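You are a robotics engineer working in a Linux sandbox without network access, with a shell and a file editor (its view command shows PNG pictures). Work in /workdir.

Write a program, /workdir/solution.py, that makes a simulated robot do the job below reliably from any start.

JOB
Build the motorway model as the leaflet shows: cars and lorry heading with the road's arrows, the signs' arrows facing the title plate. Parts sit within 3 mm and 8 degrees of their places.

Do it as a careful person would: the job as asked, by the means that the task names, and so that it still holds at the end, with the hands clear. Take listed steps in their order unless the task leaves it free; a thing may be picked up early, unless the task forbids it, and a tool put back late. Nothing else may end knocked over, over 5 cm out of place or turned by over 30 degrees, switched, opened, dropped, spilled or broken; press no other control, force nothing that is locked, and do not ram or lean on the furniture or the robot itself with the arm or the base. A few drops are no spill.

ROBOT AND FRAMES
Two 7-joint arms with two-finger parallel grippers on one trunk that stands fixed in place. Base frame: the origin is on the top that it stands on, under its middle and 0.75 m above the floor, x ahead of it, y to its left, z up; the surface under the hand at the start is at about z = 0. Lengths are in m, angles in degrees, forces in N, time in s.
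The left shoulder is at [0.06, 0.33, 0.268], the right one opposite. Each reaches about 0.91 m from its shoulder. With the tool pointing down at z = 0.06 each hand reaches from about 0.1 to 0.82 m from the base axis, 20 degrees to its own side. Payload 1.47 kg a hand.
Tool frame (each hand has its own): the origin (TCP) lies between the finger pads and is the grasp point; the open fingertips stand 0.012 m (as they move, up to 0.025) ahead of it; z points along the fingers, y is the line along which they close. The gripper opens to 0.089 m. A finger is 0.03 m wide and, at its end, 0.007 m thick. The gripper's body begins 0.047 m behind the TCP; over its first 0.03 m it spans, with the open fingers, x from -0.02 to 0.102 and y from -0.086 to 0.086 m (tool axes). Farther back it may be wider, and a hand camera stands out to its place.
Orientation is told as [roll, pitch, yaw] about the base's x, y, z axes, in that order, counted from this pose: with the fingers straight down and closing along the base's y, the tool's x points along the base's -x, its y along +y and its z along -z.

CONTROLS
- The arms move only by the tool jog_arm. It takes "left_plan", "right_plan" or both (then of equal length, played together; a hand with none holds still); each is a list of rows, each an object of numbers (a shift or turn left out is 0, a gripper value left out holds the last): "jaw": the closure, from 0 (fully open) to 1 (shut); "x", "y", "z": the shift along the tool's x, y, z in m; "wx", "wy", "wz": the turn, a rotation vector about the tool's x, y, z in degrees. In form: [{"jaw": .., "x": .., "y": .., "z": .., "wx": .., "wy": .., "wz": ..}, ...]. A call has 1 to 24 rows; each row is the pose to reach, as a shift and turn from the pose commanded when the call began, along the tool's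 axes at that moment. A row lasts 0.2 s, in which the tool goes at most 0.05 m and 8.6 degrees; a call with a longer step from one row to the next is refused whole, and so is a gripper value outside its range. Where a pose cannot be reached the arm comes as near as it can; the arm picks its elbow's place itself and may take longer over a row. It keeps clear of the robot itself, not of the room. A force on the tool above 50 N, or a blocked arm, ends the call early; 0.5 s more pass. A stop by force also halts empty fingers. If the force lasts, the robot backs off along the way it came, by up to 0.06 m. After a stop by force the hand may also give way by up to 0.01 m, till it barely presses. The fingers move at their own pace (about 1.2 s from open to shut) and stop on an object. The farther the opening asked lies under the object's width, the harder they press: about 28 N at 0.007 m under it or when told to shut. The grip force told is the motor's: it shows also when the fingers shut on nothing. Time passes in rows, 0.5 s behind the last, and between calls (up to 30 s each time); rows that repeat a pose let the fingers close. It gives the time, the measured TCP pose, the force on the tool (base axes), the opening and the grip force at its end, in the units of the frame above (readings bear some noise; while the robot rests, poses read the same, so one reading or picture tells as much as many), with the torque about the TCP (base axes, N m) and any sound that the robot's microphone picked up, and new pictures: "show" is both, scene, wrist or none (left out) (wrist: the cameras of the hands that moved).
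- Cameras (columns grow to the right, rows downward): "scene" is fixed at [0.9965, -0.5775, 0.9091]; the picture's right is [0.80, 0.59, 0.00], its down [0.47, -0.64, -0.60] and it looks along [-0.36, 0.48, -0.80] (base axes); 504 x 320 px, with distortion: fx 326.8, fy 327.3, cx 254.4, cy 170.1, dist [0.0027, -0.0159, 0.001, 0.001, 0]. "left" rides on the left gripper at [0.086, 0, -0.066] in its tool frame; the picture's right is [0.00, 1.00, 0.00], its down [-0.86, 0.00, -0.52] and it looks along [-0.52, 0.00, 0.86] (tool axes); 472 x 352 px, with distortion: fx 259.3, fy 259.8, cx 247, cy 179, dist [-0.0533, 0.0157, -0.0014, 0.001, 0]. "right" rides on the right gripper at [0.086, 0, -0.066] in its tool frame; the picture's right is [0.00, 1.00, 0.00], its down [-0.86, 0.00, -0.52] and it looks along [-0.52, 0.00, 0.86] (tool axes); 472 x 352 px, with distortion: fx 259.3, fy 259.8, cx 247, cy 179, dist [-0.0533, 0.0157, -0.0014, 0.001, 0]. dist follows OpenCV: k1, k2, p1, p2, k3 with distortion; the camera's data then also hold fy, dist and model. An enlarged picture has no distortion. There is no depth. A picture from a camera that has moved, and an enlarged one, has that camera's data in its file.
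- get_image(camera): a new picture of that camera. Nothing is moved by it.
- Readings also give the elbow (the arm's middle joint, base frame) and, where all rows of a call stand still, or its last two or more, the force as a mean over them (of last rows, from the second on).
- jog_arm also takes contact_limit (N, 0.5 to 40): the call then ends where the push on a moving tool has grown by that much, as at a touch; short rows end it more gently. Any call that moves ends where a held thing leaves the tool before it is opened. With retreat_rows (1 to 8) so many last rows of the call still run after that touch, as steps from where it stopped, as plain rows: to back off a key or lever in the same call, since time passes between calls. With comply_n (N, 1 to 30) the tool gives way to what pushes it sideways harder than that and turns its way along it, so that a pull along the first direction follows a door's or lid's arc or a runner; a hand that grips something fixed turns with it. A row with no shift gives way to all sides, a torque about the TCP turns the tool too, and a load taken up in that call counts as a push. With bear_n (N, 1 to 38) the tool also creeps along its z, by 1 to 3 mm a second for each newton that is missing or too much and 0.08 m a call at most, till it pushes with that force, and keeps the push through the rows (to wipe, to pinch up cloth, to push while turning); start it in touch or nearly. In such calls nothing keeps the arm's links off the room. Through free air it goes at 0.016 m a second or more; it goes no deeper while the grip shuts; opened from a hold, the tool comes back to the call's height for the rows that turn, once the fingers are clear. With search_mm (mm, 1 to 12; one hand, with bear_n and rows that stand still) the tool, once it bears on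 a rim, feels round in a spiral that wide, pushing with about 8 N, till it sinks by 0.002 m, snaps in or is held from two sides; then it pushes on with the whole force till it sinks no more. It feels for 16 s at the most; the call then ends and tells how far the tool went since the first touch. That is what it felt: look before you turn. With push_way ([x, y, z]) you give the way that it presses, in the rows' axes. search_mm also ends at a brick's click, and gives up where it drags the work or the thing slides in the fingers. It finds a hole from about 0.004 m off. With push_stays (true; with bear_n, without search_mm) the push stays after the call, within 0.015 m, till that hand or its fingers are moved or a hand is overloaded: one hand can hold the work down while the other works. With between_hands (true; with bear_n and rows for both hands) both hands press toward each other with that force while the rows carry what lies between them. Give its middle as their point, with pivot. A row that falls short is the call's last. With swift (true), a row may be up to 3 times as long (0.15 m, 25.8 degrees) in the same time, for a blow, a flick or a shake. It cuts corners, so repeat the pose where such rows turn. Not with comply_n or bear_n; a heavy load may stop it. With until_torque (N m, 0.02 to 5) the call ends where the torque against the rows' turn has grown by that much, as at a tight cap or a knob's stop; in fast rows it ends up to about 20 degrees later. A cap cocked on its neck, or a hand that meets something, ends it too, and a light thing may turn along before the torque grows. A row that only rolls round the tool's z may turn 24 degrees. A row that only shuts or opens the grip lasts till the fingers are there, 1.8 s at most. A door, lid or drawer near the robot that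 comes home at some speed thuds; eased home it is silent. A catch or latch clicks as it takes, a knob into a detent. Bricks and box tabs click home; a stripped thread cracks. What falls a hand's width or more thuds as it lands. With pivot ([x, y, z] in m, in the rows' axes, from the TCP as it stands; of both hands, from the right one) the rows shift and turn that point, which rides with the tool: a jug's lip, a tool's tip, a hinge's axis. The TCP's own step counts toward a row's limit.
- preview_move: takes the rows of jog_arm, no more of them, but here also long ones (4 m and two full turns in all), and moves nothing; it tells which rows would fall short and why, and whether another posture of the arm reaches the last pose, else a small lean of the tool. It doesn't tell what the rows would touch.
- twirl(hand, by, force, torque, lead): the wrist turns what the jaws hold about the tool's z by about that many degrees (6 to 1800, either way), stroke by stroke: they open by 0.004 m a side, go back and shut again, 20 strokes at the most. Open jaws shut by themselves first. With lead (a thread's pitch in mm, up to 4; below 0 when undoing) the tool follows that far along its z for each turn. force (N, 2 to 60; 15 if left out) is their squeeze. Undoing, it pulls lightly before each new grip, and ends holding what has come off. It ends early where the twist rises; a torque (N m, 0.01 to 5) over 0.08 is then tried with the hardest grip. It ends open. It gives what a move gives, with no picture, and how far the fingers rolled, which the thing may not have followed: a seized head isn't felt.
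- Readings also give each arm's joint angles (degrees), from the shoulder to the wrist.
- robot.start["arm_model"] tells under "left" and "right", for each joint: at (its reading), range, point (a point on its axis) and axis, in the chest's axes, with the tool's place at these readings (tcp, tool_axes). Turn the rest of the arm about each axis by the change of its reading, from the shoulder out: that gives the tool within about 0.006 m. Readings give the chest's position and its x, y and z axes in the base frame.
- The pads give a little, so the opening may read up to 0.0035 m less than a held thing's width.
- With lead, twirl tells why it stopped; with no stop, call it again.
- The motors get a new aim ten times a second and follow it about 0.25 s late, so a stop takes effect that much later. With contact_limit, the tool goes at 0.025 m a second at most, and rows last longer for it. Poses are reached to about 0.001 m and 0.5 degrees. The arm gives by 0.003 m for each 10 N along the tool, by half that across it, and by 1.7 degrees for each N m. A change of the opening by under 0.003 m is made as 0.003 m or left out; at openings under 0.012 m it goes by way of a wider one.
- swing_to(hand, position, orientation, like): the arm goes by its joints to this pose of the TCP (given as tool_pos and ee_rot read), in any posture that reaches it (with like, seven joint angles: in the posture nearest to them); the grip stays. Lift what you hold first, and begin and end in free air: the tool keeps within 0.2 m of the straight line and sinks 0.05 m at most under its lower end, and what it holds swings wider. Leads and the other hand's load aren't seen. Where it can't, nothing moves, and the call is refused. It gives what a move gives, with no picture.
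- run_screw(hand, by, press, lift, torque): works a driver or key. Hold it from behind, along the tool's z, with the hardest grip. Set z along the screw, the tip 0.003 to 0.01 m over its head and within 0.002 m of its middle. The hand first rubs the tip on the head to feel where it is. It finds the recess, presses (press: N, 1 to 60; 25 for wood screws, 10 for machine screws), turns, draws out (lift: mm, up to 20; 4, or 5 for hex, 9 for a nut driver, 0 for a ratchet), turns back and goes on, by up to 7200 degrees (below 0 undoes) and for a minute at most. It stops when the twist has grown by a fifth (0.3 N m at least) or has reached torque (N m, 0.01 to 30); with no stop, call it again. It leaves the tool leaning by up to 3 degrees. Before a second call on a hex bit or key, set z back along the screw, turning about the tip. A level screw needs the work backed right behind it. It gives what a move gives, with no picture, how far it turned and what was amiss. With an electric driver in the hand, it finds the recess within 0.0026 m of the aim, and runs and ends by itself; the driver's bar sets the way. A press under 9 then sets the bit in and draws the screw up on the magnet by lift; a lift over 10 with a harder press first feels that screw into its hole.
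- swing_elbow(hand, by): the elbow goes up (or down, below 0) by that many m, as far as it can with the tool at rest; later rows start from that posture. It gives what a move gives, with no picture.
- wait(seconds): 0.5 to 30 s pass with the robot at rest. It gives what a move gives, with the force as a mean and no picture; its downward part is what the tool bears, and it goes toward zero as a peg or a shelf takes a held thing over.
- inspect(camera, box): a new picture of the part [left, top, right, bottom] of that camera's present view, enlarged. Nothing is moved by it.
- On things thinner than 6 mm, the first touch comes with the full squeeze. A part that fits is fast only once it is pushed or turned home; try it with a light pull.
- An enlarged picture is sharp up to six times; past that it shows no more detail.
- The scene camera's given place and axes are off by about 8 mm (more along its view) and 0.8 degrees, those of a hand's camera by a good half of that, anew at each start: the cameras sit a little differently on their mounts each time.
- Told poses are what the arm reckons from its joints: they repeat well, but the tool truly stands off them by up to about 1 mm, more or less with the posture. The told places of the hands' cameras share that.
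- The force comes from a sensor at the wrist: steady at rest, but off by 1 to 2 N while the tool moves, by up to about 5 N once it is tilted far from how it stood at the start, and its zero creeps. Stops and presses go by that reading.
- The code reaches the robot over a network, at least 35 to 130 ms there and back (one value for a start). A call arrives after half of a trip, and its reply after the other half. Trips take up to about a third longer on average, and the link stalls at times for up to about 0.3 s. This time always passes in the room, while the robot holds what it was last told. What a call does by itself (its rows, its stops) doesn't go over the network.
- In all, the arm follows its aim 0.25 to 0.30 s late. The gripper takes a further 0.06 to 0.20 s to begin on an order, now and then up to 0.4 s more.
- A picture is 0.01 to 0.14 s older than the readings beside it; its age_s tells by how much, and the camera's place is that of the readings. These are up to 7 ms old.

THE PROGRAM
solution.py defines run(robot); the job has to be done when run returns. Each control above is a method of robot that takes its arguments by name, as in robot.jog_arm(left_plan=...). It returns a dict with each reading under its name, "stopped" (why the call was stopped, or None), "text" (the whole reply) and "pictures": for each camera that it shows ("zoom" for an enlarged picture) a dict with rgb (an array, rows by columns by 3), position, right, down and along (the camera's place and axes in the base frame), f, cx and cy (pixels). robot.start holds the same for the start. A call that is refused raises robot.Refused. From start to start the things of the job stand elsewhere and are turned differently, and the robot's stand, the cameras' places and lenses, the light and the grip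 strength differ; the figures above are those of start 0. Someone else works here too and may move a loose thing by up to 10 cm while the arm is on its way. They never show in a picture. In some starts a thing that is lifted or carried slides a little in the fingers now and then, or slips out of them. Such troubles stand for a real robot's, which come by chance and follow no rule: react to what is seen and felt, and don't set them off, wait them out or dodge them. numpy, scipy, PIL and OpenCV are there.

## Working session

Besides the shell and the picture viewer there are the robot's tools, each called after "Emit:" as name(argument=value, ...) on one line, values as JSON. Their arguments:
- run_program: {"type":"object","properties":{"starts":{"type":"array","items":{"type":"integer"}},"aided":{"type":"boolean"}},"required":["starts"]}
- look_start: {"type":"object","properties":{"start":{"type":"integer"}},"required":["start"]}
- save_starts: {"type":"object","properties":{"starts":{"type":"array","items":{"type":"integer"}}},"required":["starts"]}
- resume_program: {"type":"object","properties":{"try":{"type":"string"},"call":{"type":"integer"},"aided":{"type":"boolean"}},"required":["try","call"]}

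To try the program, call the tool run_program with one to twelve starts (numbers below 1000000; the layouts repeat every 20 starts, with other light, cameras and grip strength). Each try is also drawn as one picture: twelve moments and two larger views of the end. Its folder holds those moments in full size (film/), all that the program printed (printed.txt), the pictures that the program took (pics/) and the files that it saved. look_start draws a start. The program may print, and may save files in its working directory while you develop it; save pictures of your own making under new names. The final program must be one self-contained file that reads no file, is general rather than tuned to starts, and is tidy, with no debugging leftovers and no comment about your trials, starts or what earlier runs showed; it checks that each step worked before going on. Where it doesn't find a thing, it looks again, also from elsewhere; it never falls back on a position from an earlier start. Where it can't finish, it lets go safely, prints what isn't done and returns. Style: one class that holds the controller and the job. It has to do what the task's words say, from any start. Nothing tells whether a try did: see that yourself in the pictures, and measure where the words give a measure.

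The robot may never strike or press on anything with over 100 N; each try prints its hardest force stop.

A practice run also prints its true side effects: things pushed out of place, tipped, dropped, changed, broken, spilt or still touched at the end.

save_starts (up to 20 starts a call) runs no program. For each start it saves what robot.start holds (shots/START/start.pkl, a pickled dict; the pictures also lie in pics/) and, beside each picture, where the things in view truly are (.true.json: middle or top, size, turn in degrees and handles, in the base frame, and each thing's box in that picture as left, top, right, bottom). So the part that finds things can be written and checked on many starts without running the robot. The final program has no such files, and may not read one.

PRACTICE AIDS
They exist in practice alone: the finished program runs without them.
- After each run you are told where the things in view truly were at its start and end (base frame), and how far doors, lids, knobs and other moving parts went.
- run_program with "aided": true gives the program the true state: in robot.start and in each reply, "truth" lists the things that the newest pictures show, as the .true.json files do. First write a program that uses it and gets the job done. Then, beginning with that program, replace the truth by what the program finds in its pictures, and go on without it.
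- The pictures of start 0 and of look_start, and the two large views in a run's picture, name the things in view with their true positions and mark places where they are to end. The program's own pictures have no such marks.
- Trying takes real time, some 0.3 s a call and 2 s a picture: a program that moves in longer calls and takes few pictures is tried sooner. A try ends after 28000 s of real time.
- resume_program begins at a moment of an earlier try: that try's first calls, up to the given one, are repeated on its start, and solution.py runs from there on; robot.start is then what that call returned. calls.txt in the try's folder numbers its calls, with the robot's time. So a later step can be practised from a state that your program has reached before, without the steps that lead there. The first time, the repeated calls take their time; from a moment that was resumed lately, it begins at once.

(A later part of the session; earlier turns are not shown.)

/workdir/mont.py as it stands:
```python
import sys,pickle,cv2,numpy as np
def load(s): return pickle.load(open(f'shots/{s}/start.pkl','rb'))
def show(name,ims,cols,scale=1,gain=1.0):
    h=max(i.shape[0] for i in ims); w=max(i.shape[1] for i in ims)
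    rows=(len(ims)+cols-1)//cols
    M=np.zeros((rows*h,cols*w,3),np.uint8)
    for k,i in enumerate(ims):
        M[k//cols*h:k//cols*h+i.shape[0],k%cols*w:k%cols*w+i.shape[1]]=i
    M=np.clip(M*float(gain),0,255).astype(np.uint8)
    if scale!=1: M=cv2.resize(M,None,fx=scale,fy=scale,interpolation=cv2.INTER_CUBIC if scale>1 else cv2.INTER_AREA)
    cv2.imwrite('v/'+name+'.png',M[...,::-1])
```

Emit:
run_program(starts=[105,106,107,108])

```text
start 105: the program ran to its end; ended at 888 s after 501 calls; force stops 0; side effects: none; picture: runs/019_start105/film.png
truly, at the start (base frame, m): model base middle [0.502, 0.0, 0.018], turned 90.0 degrees; model hedge middle [0.438, 0.191, 0.014], turned -81.0 degrees; model hedge middle [0.348, 0.294, 0.008], turned 170.0 degrees; model hedge middle [0.409, 0.329, 0.014], turned 58.0 degrees; white model car middle [0.684, 0.263, 0.014], turned 131.0 degrees; yellow model car middle [0.588, 0.198, 0.014], turned -34.0 degrees; red model car middle [0.674, 0.323, 0.014], turned -123.0 degrees; model lorry middle [0.399, 0.41, 0.024], turned 72.0 degrees; model container middle [0.554, 0.41, 0.019], turned 121.0 degrees; model tree middle [0.648, 0.202, 0.034], turned 90.0 degrees; model tree middle [0.522, 0.349, 0.034], turned 152.0 degrees; model tree middle [0.664, 0.378, 0.034], turned 64.0 degrees; gantry post middle [0.621, -0.167, 0.044], turned -172.0 degrees; model street lamp middle [0.597, -0.315, 0.051], turned 151.0 degrees; gantry post middle [0.525, -0.377, 0.044], turned -71.0 degrees; model street lamp middle [0.597, -0.39, 0.051], turned 169.0 degrees
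truly, at the end (base frame, m): model base middle [0.503, -0.001, 0.018], turned 90.0 degrees; model hedge middle [0.407, -0.001, 0.03], turned -91.0 degrees; model hedge middle [0.599, -0.001, 0.03], turned 90.0 degrees; model hedge middle [0.503, -0.001, 0.03], turned 90.0 degrees; white model car middle [0.469, -0.069, 0.03], turned -90.0 degrees; yellow model car middle [0.553, -0.069, 0.03], turned -90.0 degrees; red model car middle [0.548, 0.033, 0.03], turned 90.0 degrees; model lorry middle [0.473, 0.067, 0.04], turned 90.0 degrees; model container middle [0.488, 0.067, 0.048], turned 90.0 degrees; model tree middle [0.511, -0.111, 0.05], turned 65.0 degrees; model tree middle [0.573, 0.109, 0.05], turned 134.0 degrees; model tree middle [0.601, -0.111, 0.05], turned 0.0 degrees; gantry post middle [0.403, 0.109, 0.06], turned 180.0 degrees; model street lamp middle [0.551, 0.0, 0.067], turned -90.0 degrees; gantry post middle [0.403, -0.111, 0.06], turned 0.0 degrees; model street lamp middle [0.455, -0.001, 0.067], turned -90.0 degrees
Setback: no pose to go to
Setback: no pose to go to
Setback: no pose to go to
Setback: no pose to go to
Setback: the orange sign does not lie as it did
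The model is built.

start 106: the program ran to its end; ended at 859 s after 495 calls; force stops 0; side effects: none; picture: runs/019_start106/film.png
truly, at the start (base frame, m): model base middle [0.502, -0.05, 0.018], turned 90.0 degrees; model hedge middle [0.285, 0.263, 0.008], turned -122.0 degrees; model hedge middle [0.458, 0.147, 0.014], turned 103.0 degrees; model hedge middle [0.469, 0.266, 0.014], turned -1.0 degrees; white model car middle [0.689, 0.09, 0.013], turned -47.0 degrees; yellow model car middle [0.675, 0.346, 0.014], turned 152.0 degrees; red model car middle [0.553, 0.407, 0.009], turned -95.0 degrees; model lorry middle [0.408, 0.399, 0.023], turned 17.0 degrees; model container middle [0.566, 0.213, 0.019], turned -7.0 degrees; model tree middle [0.658, 0.274, 0.034], turned -146.0 degrees; model tree middle [0.62, 0.379, 0.034], turned -24.0 degrees; model tree middle [0.543, 0.278, 0.034], turned 20.0 degrees; gantry post middle [0.676, -0.385, 0.044], turned -113.0 degrees; model street lamp middle [0.597, -0.365, 0.051], turned 151.0 degrees; gantry post middle [0.536, -0.401, 0.044], turned 19.0 degrees; model street lamp middle [0.597, -0.44, 0.051], turned 169.0 degrees
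truly, at the end (base frame, m): model base middle [0.502, -0.05, 0.018], turned 90.0 degrees; model hedge middle [0.598, -0.05, 0.03], turned 90.0 degrees; model hedge middle [0.406, -0.05, 0.03], turned 90.0 degrees; model hedge middle [0.502, -0.05, 0.03], turned -90.0 degrees; white model car middle [0.467, -0.118, 0.03], turned -90.0 degrees; yellow model car middle [0.552, -0.118, 0.03], turned -90.0 degrees; red model car middle [0.547, -0.016, 0.03], turned 90.0 degrees; model lorry middle [0.472, 0.018, 0.04], turned 90.0 degrees; model container middle [0.487, 0.019, 0.048], turned -90.0 degrees; model tree middle [0.51, -0.16, 0.05], turned 155.0 degrees; model tree middle [0.572, 0.06, 0.05], turned -76.0 degrees; model tree middle [0.6, -0.16, 0.05], turned 78.0 degrees; gantry post middle [0.402, -0.16, 0.06], turned -90.0 degrees; model street lamp middle [0.454, -0.05, 0.067], turned -91.0 degrees; gantry post middle [0.402, 0.06, 0.06], turned 90.0 degrees; model street lamp middle [0.55, -0.05, 0.067], turned -90.0 degrees
Setback: the green sign does not lie as it did
The model is built.

start 107: the program ran to its end; ended at 953 s after 556 calls; force stops 0; side effects: none; picture: runs/019_start107/film.png
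truly, at the start (base frame, m): model base middle [0.502, 0.05, 0.018], turned 90.0 degrees; model hedge middle [0.406, 0.28, 0.014], turned 57.0 degrees; model hedge middle [0.286, 0.317, 0.008], turned 155.0 degrees; model hedge middle [0.465, 0.393, 0.014], turned -18.0 degrees; white model car middle [0.677, 0.325, 0.014], turned 126.0 degrees; yellow model car middle [0.636, 0.493, 0.014], turned 172.0 degrees; red model car middle [0.502, 0.328, 0.014], turned -168.0 degrees; model lorry middle [0.433, 0.491, 0.024], turned -36.0 degrees; model container middle [0.678, 0.254, 0.019], turned -89.0 degrees; model tree middle [0.58, 0.241, 0.034], turned 60.0 degrees; model tree middle [0.67, 0.193, 0.034], turned -152.0 degrees; model tree middle [0.505, 0.238, 0.034], turned 9.0 degrees; gantry post middle [0.364, -0.257, 0.044], turned 67.0 degrees; model street lamp middle [0.597, -0.265, 0.051], turned 151.0 degrees; gantry post middle [0.576, -0.2, 0.044], turned -39.0 degrees; model street lamp middle [0.597, -0.34, 0.051], turned 169.0 degrees
truly, at the end (base frame, m): model base middle [0.502, 0.05, 0.018], turned 90.0 degrees; model hedge middle [0.406, 0.05, 0.03], turned 90.0 degrees; model hedge middle [0.598, 0.05, 0.03], turned 90.0 degrees; model hedge middle [0.502, 0.05, 0.03], turned -90.0 degrees; white model car middle [0.467, -0.018, 0.03], turned -90.0 degrees; yellow model car middle [0.552, -0.018, 0.03], turned -90.0 degrees; red model car middle [0.547, 0.084, 0.03], turned 90.0 degrees; model lorry middle [0.472, 0.118, 0.04], turned 90.0 degrees; model container middle [0.487, 0.118, 0.048], turned -90.0 degrees; model tree middle [0.51, -0.06, 0.05], turned 49.0 degrees; model tree middle [0.6, -0.06, 0.05], turned 178.0 degrees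; model tree middle [0.572, 0.16, 0.05], turned 9.0 degrees; gantry post middle [0.402, -0.06, 0.06], turned -90.0 degrees; model street lamp middle [0.454, 0.05, 0.067], turned -90.0 degrees; gantry post middle [0.403, 0.16, 0.06], turned 180.0 degrees; model street lamp middle [0.55, 0.05, 0.067], turned -90.0 degrees
Setback: no pose to go to
Setback: no pose to go to
Setback: no pose to go to
Setback: no pose to go to
The post does not sit in its place.
Setback: the post does not lie as it did
Setback: the post has slipped out of the fingers
The model is built.

start 108: the program ran to its end; ended at 751 s after 467 calls; force stops 0; side effects: none; picture: runs/019_start108/film.png
truly, at the start (base frame, m): model base middle [0.502, -0.3, 0.018], turned 90.0 degrees; model hedge middle [0.383, -0.119, 0.014], turned -126.0 degrees; model hedge middle [0.431, -0.07, 0.014], turned 86.0 degrees; model hedge middle [0.275, 0.017, 0.008], turned 16.0 degrees; white model car middle [0.486, -0.113, 0.014], turned 7.0 degrees; yellow model car middle [0.62, 0.03, 0.014], turned 13.0 degrees; red model car middle [0.55, 0.017, 0.014], turned 47.0 degrees; model lorry middle [0.354, 0.097, 0.023], turned 60.0 degrees; model container middle [0.692, -0.02, 0.018], turned -53.0 degrees; model tree middle [0.538, -0.089, 0.034], turned -121.0 degrees; model tree middle [0.674, -0.084, 0.034], turned -102.0 degrees; model tree middle [0.585, 0.132, 0.034], turned 176.0 degrees; gantry post middle [0.47, -0.516, 0.044], turned -2.0 degrees; model street lamp middle [0.597, -0.615, 0.051], turned 151.0 degrees; gantry post middle [0.511, -0.571, 0.044], turned 131.0 degrees; model street lamp middle [0.597, -0.69, 0.051], turned 169.0 degrees
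truly, at the end (base frame, m): model base middle [0.503, -0.3, 0.018], turned 90.0 degrees; model hedge middle [0.504, -0.3, 0.03], turned -90.0 degrees; model hedge middle [0.408, -0.3, 0.03], turned 90.0 degrees; model hedge middle [0.6, -0.301, 0.03], turned -90.0 degrees; white model car middle [0.469, -0.368, 0.03], turned -91.0 degrees; yellow model car middle [0.554, -0.368, 0.03], turned -90.0 degrees; red model car middle [0.549, -0.266, 0.03], turned 90.0 degrees; model lorry middle [0.474, -0.232, 0.04], turned 90.0 degrees; model container middle [0.488, -0.232, 0.048], turned -90.0 degrees; model tree middle [0.511, -0.41, 0.05], turned 179.0 degrees; model tree middle [0.601, -0.411, 0.05], turned -153.0 degrees; model tree middle [0.574, -0.19, 0.05], turned 175.0 degrees; gantry post middle [0.404, -0.19, 0.06], turned 90.0 degrees; model street lamp middle [0.455, -0.3, 0.067], turned -90.0 degrees; gantry post middle [0.403, -0.41, 0.06], turned 180.0 degrees; model street lamp middle [0.552, -0.3, 0.067], turned -90.0 degrees
Setback: no pose to go to
Setback: no pose to go to
Setback: no pose to go to
Setback: no pose to go to
Setback: no pose to go to
Setback: no pose to go to
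Setback: no pose to go to
Setback: the green sign does not lie as it did
Setback: no pose to go to
Setback: no pose to go to
Setback: no pose to go to
The model is built.
```

```bash
cd /workdir; cat m1.py; for r in 105 106 107 108; do ls runs/019_start$r/pics/*.png | tail -3; done; ls runs/019_start105 runs/019_start105/film
```

```text
import sys,glob,cv2,numpy as np
from mont import show
run=sys.argv[1]; ns=sys.argv[2].split(','); cols=int(sys.argv[3]) if len(sys.argv)>3 else 3; sc=float(sys.argv[4]) if len(sys.argv)>4 else 1
ims=[]
for n in ns:
    f=glob.glob(f'runs/{run}/pics/{int(n):03d}_*.png')[0]; im=cv2.imread(f)[...,::-1].copy(); im=cv2.resize(im,(472,352),interpolation=cv2.INTER_AREA) if sc==1 else im
    im=np.clip(im*min(200/np.percentile(im,98),2.2),0,255).astype(np.uint8); cv2.putText(im,n,(5,20),0,.7,(255,255,0),2); ims.append(im)
show('a',ims,cols,sc)
runs/019_start105/pics/543_zoom.png
runs/019_start105/pics/548_zoom.png
runs/019_start105/pics/551_zoom.png
runs/019_start106/pics/536_zoom.png
runs/019_start106/pics/541_zoom.png
runs/019_start106/pics/544_zoom.png
runs/019_start107/pics/596_zoom.png
runs/019_start107/pics/601_zoom.png
runs/019_start107/pics/606_zoom.png
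runs/019_start108/pics/504_zoom.png
runs/019_start108/pics/508_zoom.png
runs/019_start108/pics/512_zoom.png
runs/019_start105:
calls.txt
film
film.png
pics
printed.txt
solution.py

runs/019_start105/film:
00_0s.png
01_34s.png
02_62s.png
03_101s.png
04_126s.png
05_221s.png
06_279s.png
07_385s.png
08_479s.png
09_661s.png
10_780s.png
11_888s.png
```

```bash
cd /workdir && python3 - <<'E'
import glob,cv2,numpy as np
rows=[]
for r in (105,106,107,108):
    fs=sorted(glob.glob(f'runs/019_start{r}/pics/*.png'))[-2:]
    ims=[]
    for f in fs:
        im=cv2.imread(f); print(f,im.shape)
        im=cv2.resize(im,(800,597),interpolation=cv2.INTER_AREA)
        im=np.clip(im*min(200/np.percentile(im,98),2.2),0,255).astype(np.uint8); cv2.putText(im,str(r),(5,25),0,.9,(0,255,255),2); ims.append(im)
    rows.append(np.hstack(ims))
cv2.imwrite('v/e1.png',np.vstack(rows[:2])); cv2.imwrite('v/e2.png',np.vstack(rows[2:]))
E
```

```text
runs/019_start105/pics/548_zoom.png (351, 472, 3)
runs/019_start105/pics/551_zoom.png (351, 472, 3)
runs/019_start106/pics/541_zoom.png (351, 472, 3)
runs/019_start106/pics/544_zoom.png (351, 472, 3)
runs/019_start107/pics/601_zoom.png (351, 472, 3)
runs/019_start107/pics/606_zoom.png (351, 472, 3)
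runs/019_start108/pics/508_zoom.png (351, 472, 3)
runs/019_start108/pics/512_zoom.png (351, 472, 3)
```

View /workdir/v/e1.png

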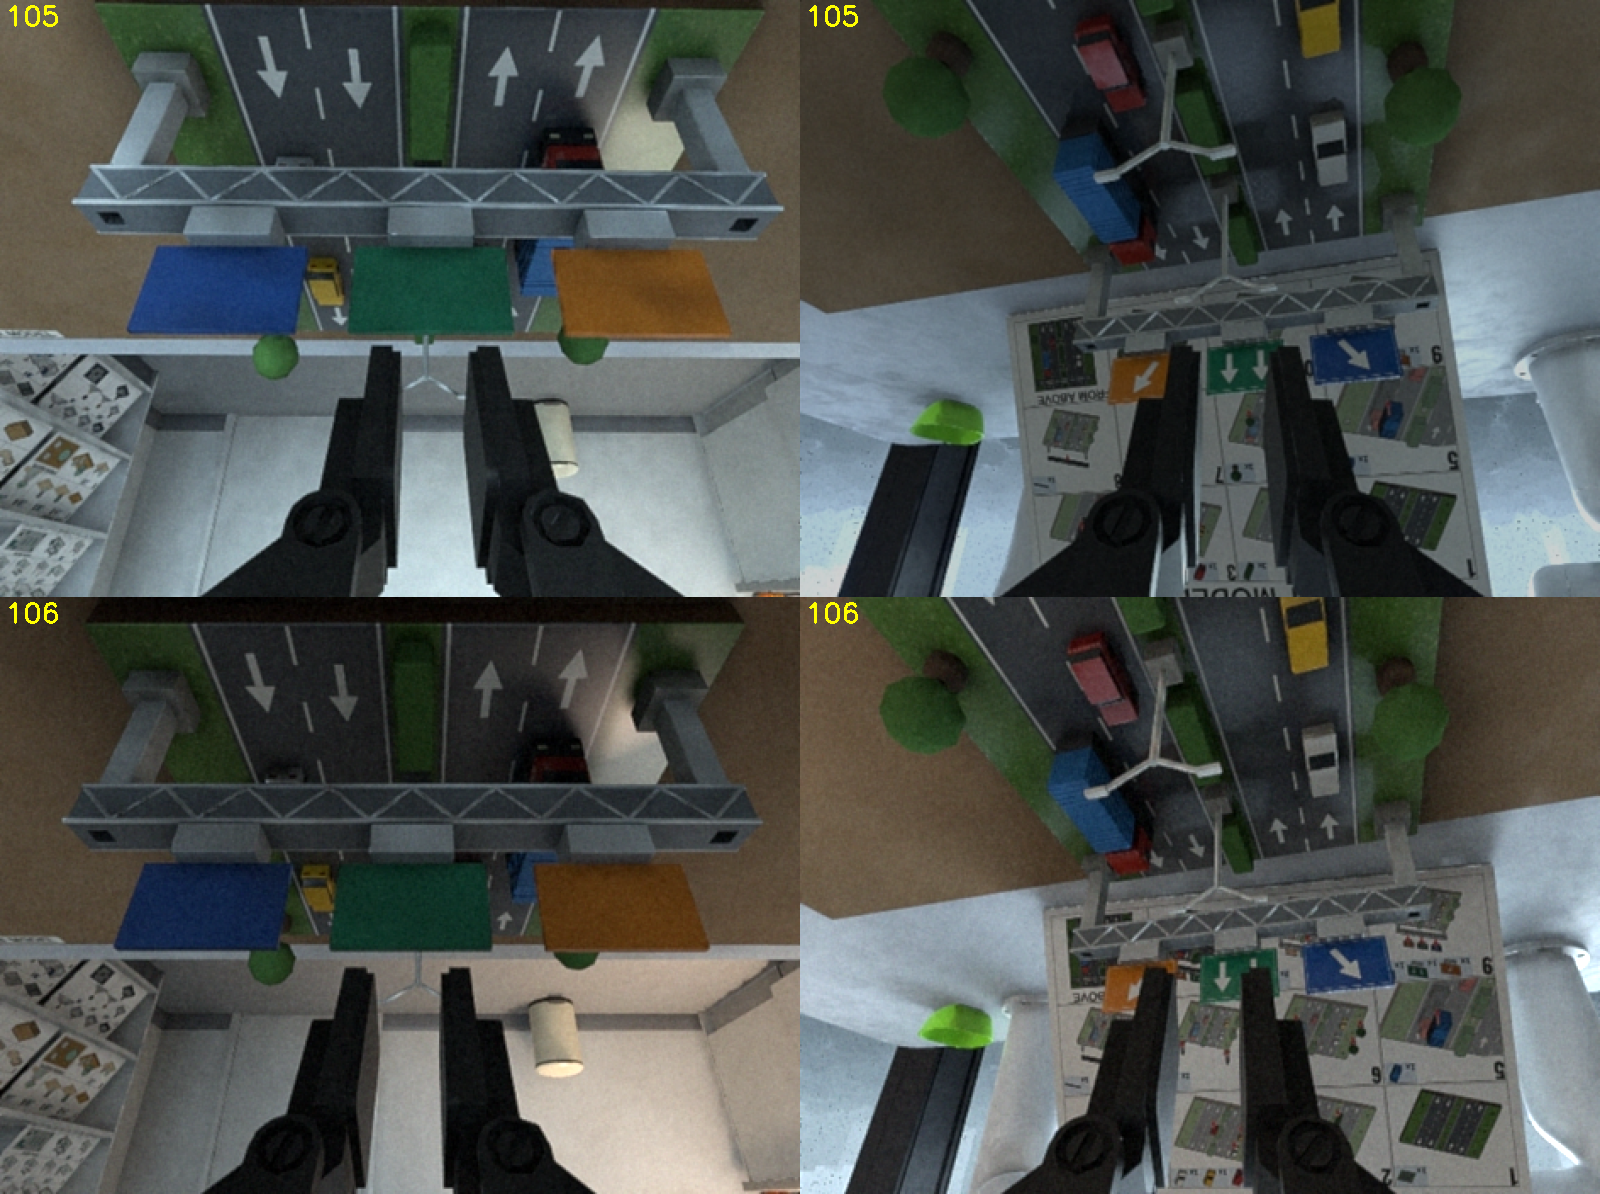

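View /workdir/v/e2.png

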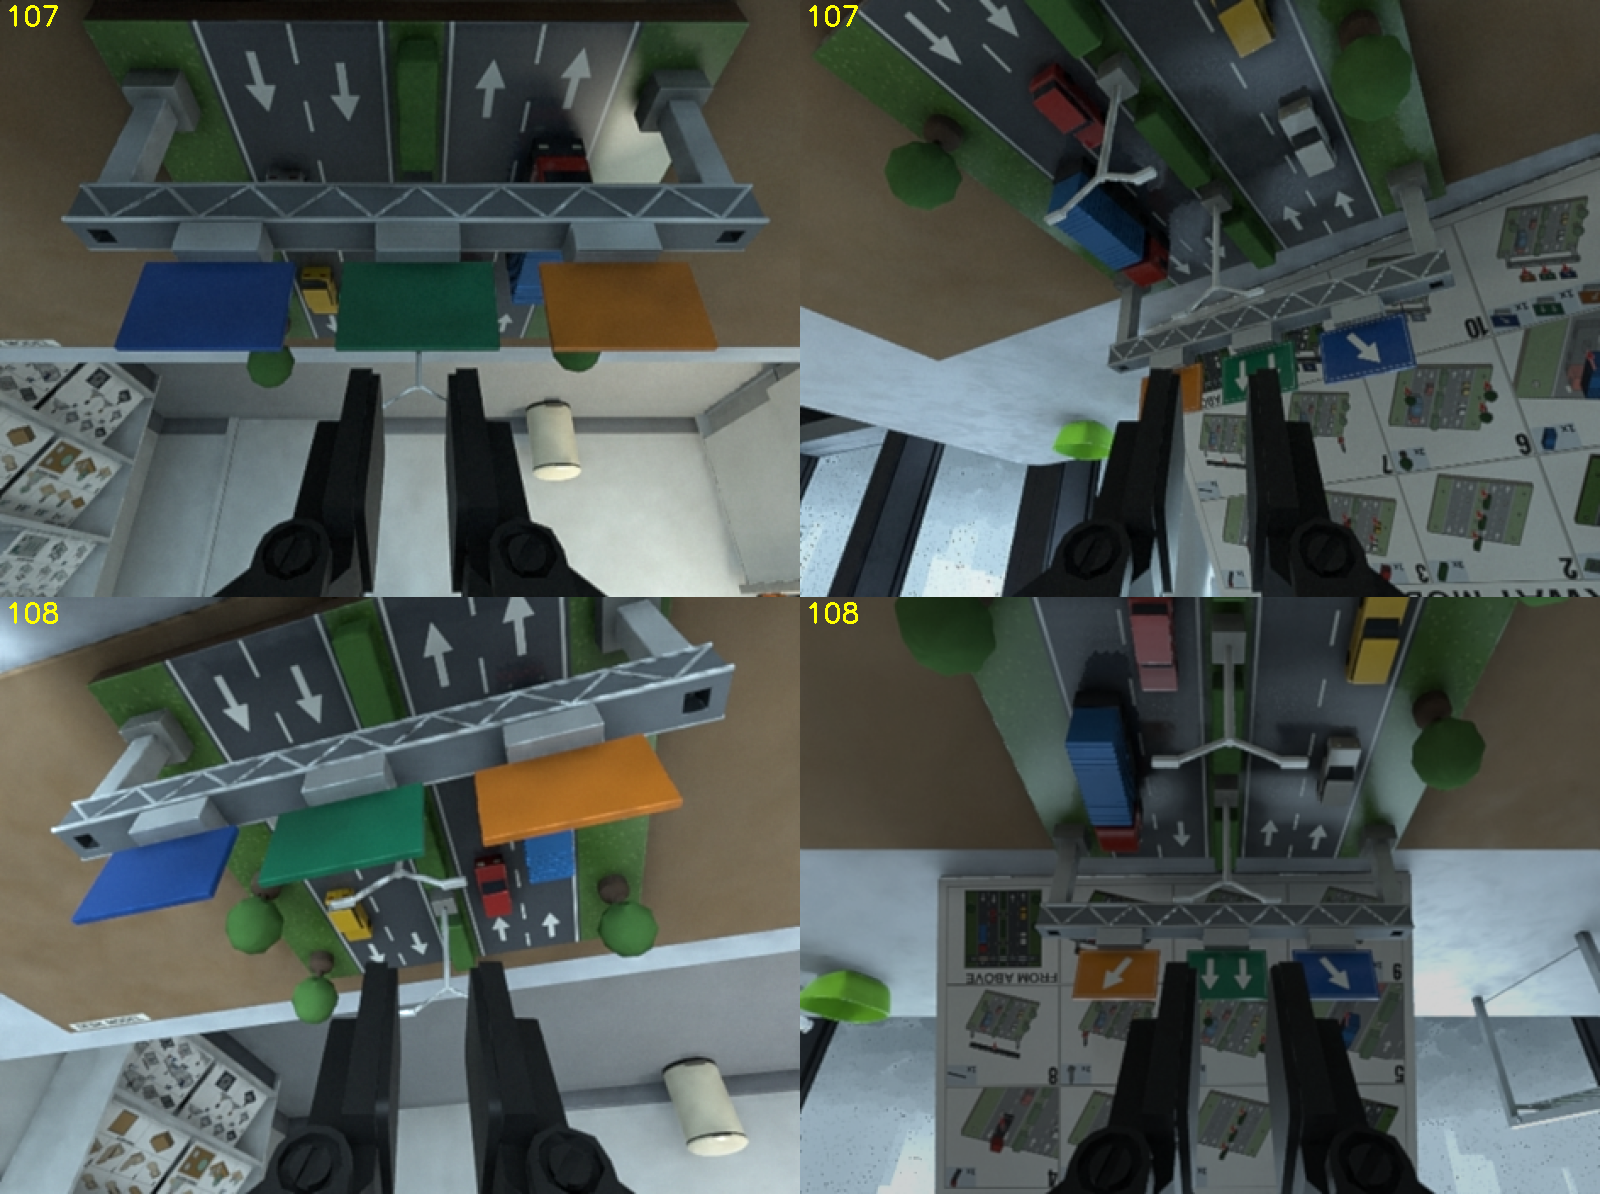

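Emit:
run_program(starts=[109,110,111,112])

```text
start 109: the program ran to its end; ended at 773 s after 460 calls; force stops 0; side effects: none; picture: runs/020_start109/film.png
truly, at the start (base frame, m): model base middle [0.502, 0.0, 0.018], turned 90.0 degrees; model hedge middle [0.417, 0.19, 0.014], turned 86.0 degrees; model hedge middle [0.402, 0.336, 0.014], turned -121.0 degrees; model hedge middle [0.432, 0.264, 0.014], turned 54.0 degrees; white model car middle [0.546, 0.171, 0.014], turned -91.0 degrees; yellow model car middle [0.672, 0.267, 0.014], turned -103.0 degrees; red model car middle [0.58, 0.262, 0.014], turned 5.0 degrees; model lorry middle [0.388, 0.437, 0.025], turned 14.0 degrees; model container middle [0.638, 0.405, 0.019], turned 163.0 degrees; model tree middle [0.56, 0.417, 0.034], turned -140.0 degrees; model tree middle [0.649, 0.166, 0.034], turned -145.0 degrees; model tree middle [0.668, 0.072, 0.034], turned -95.0 degrees; gantry post middle [0.652, -0.264, 0.044], turned -113.0 degrees; model street lamp middle [0.597, -0.315, 0.051], turned 151.0 degrees; gantry post middle [0.597, -0.25, 0.044], turned 98.0 degrees; model street lamp middle [0.597, -0.39, 0.051], turned 169.0 degrees
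truly, at the end (base frame, m): model base middle [0.504, 0.0, 0.018], turned 90.0 degrees; model hedge middle [0.408, 0.0, 0.03], turned 90.0 degrees; model hedge middle [0.6, -0.001, 0.03], turned -90.0 degrees; model hedge middle [0.504, 0.0, 0.03], turned 90.0 degrees; white model car middle [0.469, -0.068, 0.03], turned -90.0 degrees; yellow model car middle [0.554, -0.068, 0.03], turned -90.0 degrees; red model car middle [0.549, 0.034, 0.03], turned 90.0 degrees; model lorry middle [0.474, 0.068, 0.04], turned 90.0 degrees; model container middle [0.488, 0.068, 0.048], turned 90.0 degrees; model tree middle [0.574, 0.11, 0.05], turned -148.0 degrees; model tree middle [0.512, -0.11, 0.05], turned -171.0 degrees; model tree middle [0.601, -0.111, 0.05], turned -118.0 degrees; gantry post middle [0.404, -0.11, 0.06], turned -90.0 degrees; model street lamp middle [0.552, -0.001, 0.067], turned -90.0 degrees; gantry post middle [0.404, 0.11, 0.06], turned 180.0 degrees; model street lamp middle [0.456, 0.0, 0.067], turned -90.0 degrees
Setback: the left arm did not get there: it found no way there; nothing moved
Setback: no pose to go to
Setback: no pose to go to
Setback: no pose to go to
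Setback: no pose to go to
The model is built.

start 110: the program ran to its end; ended at 752 s after 447 calls; force stops 0; side effects: none; picture: runs/020_start110/film.png
truly, at the start (base frame, m): model base middle [0.504, -0.032, 0.018], turned -88.0 degrees; model hedge middle [0.373, 0.195, 0.014], turned -2.0 degrees; model hedge middle [0.35, 0.288, 0.012], turned 24.0 degrees; model hedge middle [0.447, 0.309, 0.014], turned 71.0 degrees; white model car middle [0.483, 0.206, 0.014], turned -4.0 degrees; yellow model car middle [0.686, 0.225, 0.014], turned -134.0 degrees; red model car middle [0.598, 0.437, 0.014], turned 163.0 degrees; model lorry middle [0.45, 0.419, 0.024], turned -179.0 degrees; model container middle [0.548, 0.252, 0.019], turned 139.0 degrees; model tree middle [0.531, 0.429, 0.034], turned 49.0 degrees; model tree middle [0.68, 0.158, 0.034], turned -110.0 degrees; model tree middle [0.567, 0.324, 0.034], turned 114.0 degrees; gantry post middle [0.674, -0.274, 0.044], turned 163.0 degrees; model street lamp middle [0.597, -0.315, 0.051], turned 151.0 degrees; gantry post middle [0.457, -0.346, 0.044], turned 91.0 degrees; model street lamp middle [0.597, -0.39, 0.051], turned 169.0 degrees
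truly, at the end (base frame, m): model base middle [0.505, -0.032, 0.018], turned -88.0 degrees; model hedge middle [0.505, -0.032, 0.03], turned -88.0 degrees; model hedge middle [0.409, -0.035, 0.03], turned 92.0 degrees; model hedge middle [0.601, -0.028, 0.03], turned 92.0 degrees; white model car middle [0.538, 0.037, 0.03], turned 92.0 degrees; yellow model car middle [0.453, 0.034, 0.03], turned 92.0 degrees; red model car middle [0.462, -0.068, 0.03], turned -88.0 degrees; model lorry middle [0.538, -0.099, 0.04], turned -88.0 degrees; model container middle [0.524, -0.099, 0.048], turned 93.0 degrees; model tree middle [0.44, -0.144, 0.05], turned 43.0 degrees; model tree middle [0.493, 0.078, 0.05], turned -151.0 degrees; model tree middle [0.403, 0.074, 0.05], turned 104.0 degrees; gantry post middle [0.601, 0.082, 0.06], turned -178.0 degrees; model street lamp middle [0.553, -0.03, 0.067], turned 92.0 degrees; gantry post middle [0.609, -0.138, 0.06], turned 92.0 degrees; model street lamp middle [0.457, -0.034, 0.067], turned -88.0 degrees
Setback: no pose to go to
Setback: no pose to go to
Setback: no pose to go to
Setback: no pose to go to
Setback: no pose to go to
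Setback: no pose to go to
Setback: no pose to go to
The model is built.

start 111: the program ran to its end; ended at 901 s after 545 calls; force stops 0; side effects: none; picture: runs/020_start111/film.png
truly, at the start (base frame, m): model base middle [0.502, 0.0, 0.018], turned 90.0 degrees; model hedge middle [0.442, 0.187, 0.014], turned 177.0 degrees; model hedge middle [0.449, 0.342, 0.014], turned 135.0 degrees; model hedge middle [0.324, 0.318, 0.008], turned -159.0 degrees; white model car middle [0.502, 0.221, 0.014], turned 174.0 degrees; yellow model car middle [0.651, 0.419, 0.014], turned -49.0 degrees; red model car middle [0.689, 0.326, 0.013], turned -95.0 degrees; model lorry middle [0.384, 0.404, 0.024], turned 93.0 degrees; model container middle [0.479, 0.453, 0.016], turned -88.0 degrees; model tree middle [0.58, 0.425, 0.034], turned 93.0 degrees; model tree middle [0.65, 0.268, 0.034], turned 3.0 degrees; model tree middle [0.556, 0.26, 0.034], turned -112.0 degrees; gantry post middle [0.373, -0.156, 0.044], turned -174.0 degrees; model street lamp middle [0.597, -0.315, 0.051], turned 151.0 degrees; gantry post middle [0.581, -0.433, 0.044], turned 63.0 degrees; model street lamp middle [0.597, -0.39, 0.051], turned 169.0 degrees
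truly, at the end (base frame, m): model base middle [0.502, 0.001, 0.018], turned 90.0 degrees; model hedge middle [0.406, 0.001, 0.03], turned 90.0 degrees; model hedge middle [0.502, 0.001, 0.03], turned 90.0 degrees; model hedge middle [0.598, 0.001, 0.03], turned 90.0 degrees; white model car middle [0.467, -0.067, 0.03], turned -90.0 degrees; yellow model car middle [0.552, -0.067, 0.03], turned -90.0 degrees; red model car middle [0.547, 0.035, 0.03], turned 90.0 degrees; model lorry middle [0.472, 0.069, 0.04], turned 90.0 degrees; model container middle [0.486, 0.069, 0.048], turned -90.0 degrees; model tree middle [0.572, 0.111, 0.05], turned 32.0 degrees; model tree middle [0.6, -0.109, 0.05], turned -37.0 degrees; model tree middle [0.51, -0.109, 0.05], turned -114.0 degrees; gantry post middle [0.402, 0.111, 0.06], turned -180.0 degrees; model street lamp middle [0.55, 0.001, 0.067], turned -90.0 degrees; gantry post middle [0.403, -0.109, 0.06], turned 90.0 degrees; model street lamp middle [0.454, 0.001, 0.067], turned -90.0 degrees
Setback: the red car has slipped out of the fingers
Setback: the container does not sit in the fingers as it should
The model is built.

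start 112: the program ran to its end; ended at 764 s after 448 calls; force stops 0; side effects: none; picture: runs/020_start112/film.png
truly, at the start (base frame, m): model base middle [0.502, 0.0, 0.018], turned 90.0 degrees; model hedge middle [0.441, 0.27, 0.014], turned 99.0 degrees; model hedge middle [0.243, 0.318, 0.008], turned 3.0 degrees; model hedge middle [0.34, 0.25, 0.011], turned -55.0 degrees; white model car middle [0.641, 0.382, 0.014], turned 107.0 degrees; yellow model car middle [0.616, 0.185, 0.014], turned -34.0 degrees; red model car middle [0.528, 0.173, 0.014], turned -44.0 degrees; model lorry middle [0.407, 0.4, 0.024], turned 110.0 degrees; model container middle [0.695, 0.329, 0.017], turned 89.0 degrees; model tree middle [0.629, 0.244, 0.034], turned -125.0 degrees; model tree middle [0.676, 0.062, 0.034], turned -11.0 degrees; model tree middle [0.528, 0.405, 0.034], turned 158.0 degrees; gantry post middle [0.657, -0.171, 0.044], turned 104.0 degrees; model street lamp middle [0.597, -0.315, 0.051], turned 151.0 degrees; gantry post middle [0.446, -0.344, 0.044], turned 80.0 degrees; model street lamp middle [0.597, -0.39, 0.051], turned 169.0 degrees
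truly, at the end (base frame, m): model base middle [0.502, 0.0, 0.018], turned 90.0 degrees; model hedge middle [0.406, 0.0, 0.03], turned 90.0 degrees; model hedge middle [0.599, 0.0, 0.03], turned 90.0 degrees; model hedge middle [0.502, 0.0, 0.03], turned -90.0 degrees; white model car middle [0.467, -0.068, 0.03], turned -90.0 degrees; yellow model car middle [0.552, -0.068, 0.03], turned -90.0 degrees; red model car middle [0.548, 0.034, 0.03], turned 90.0 degrees; model lorry middle [0.472, 0.068, 0.04], turned 90.0 degrees; model container middle [0.487, 0.068, 0.048], turned 90.0 degrees; model tree middle [0.51, -0.11, 0.05], turned 177.0 degrees; model tree middle [0.6, -0.11, 0.05], turned -39.0 degrees; model tree middle [0.572, 0.11, 0.05], turned 137.0 degrees; gantry post middle [0.403, 0.11, 0.06], turned 180.0 degrees; model street lamp middle [0.454, 0.0, 0.067], turned -90.0 degrees; gantry post middle [0.403, -0.11, 0.06], turned 90.0 degrees; model street lamp middle [0.551, 0.0, 0.067], turned -90.0 degrees
Setback: no pose to go to
Setback: no pose to go to
Setback: no pose to go to
The model is built.
```

```bash
cd /workdir && cat > ends.py <<'E'
import glob,cv2,sys,numpy as np
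run=sys.argv[1]; rows=[]
for r in sys.argv[2:]:
    fs=sorted(glob.glob(f'runs/{run}_start{r}/pics/*.png'))[-2:]
    ims=[]
    for f in fs:
        im=cv2.imread(f)
        im=cv2.resize(im,(800,597),interpolation=cv2.INTER_CUBIC)
        im=np.clip(im*min(200/np.percentile(im,98),2.2),0,255).astype(np.uint8); cv2.putText(im,str(r),(5,25),0,.9,(0,255,255),2); ims.append(im)
    rows.append(np.hstack(ims))
cv2.imwrite('v/e1.png',np.vstack(rows[:2]))
if rows[2:]: cv2.imwrite('v/e2.png',np.vstack(rows[2:]))
E
python3 ends.py 020 109 110 111 112
```

```text
(no output)
```

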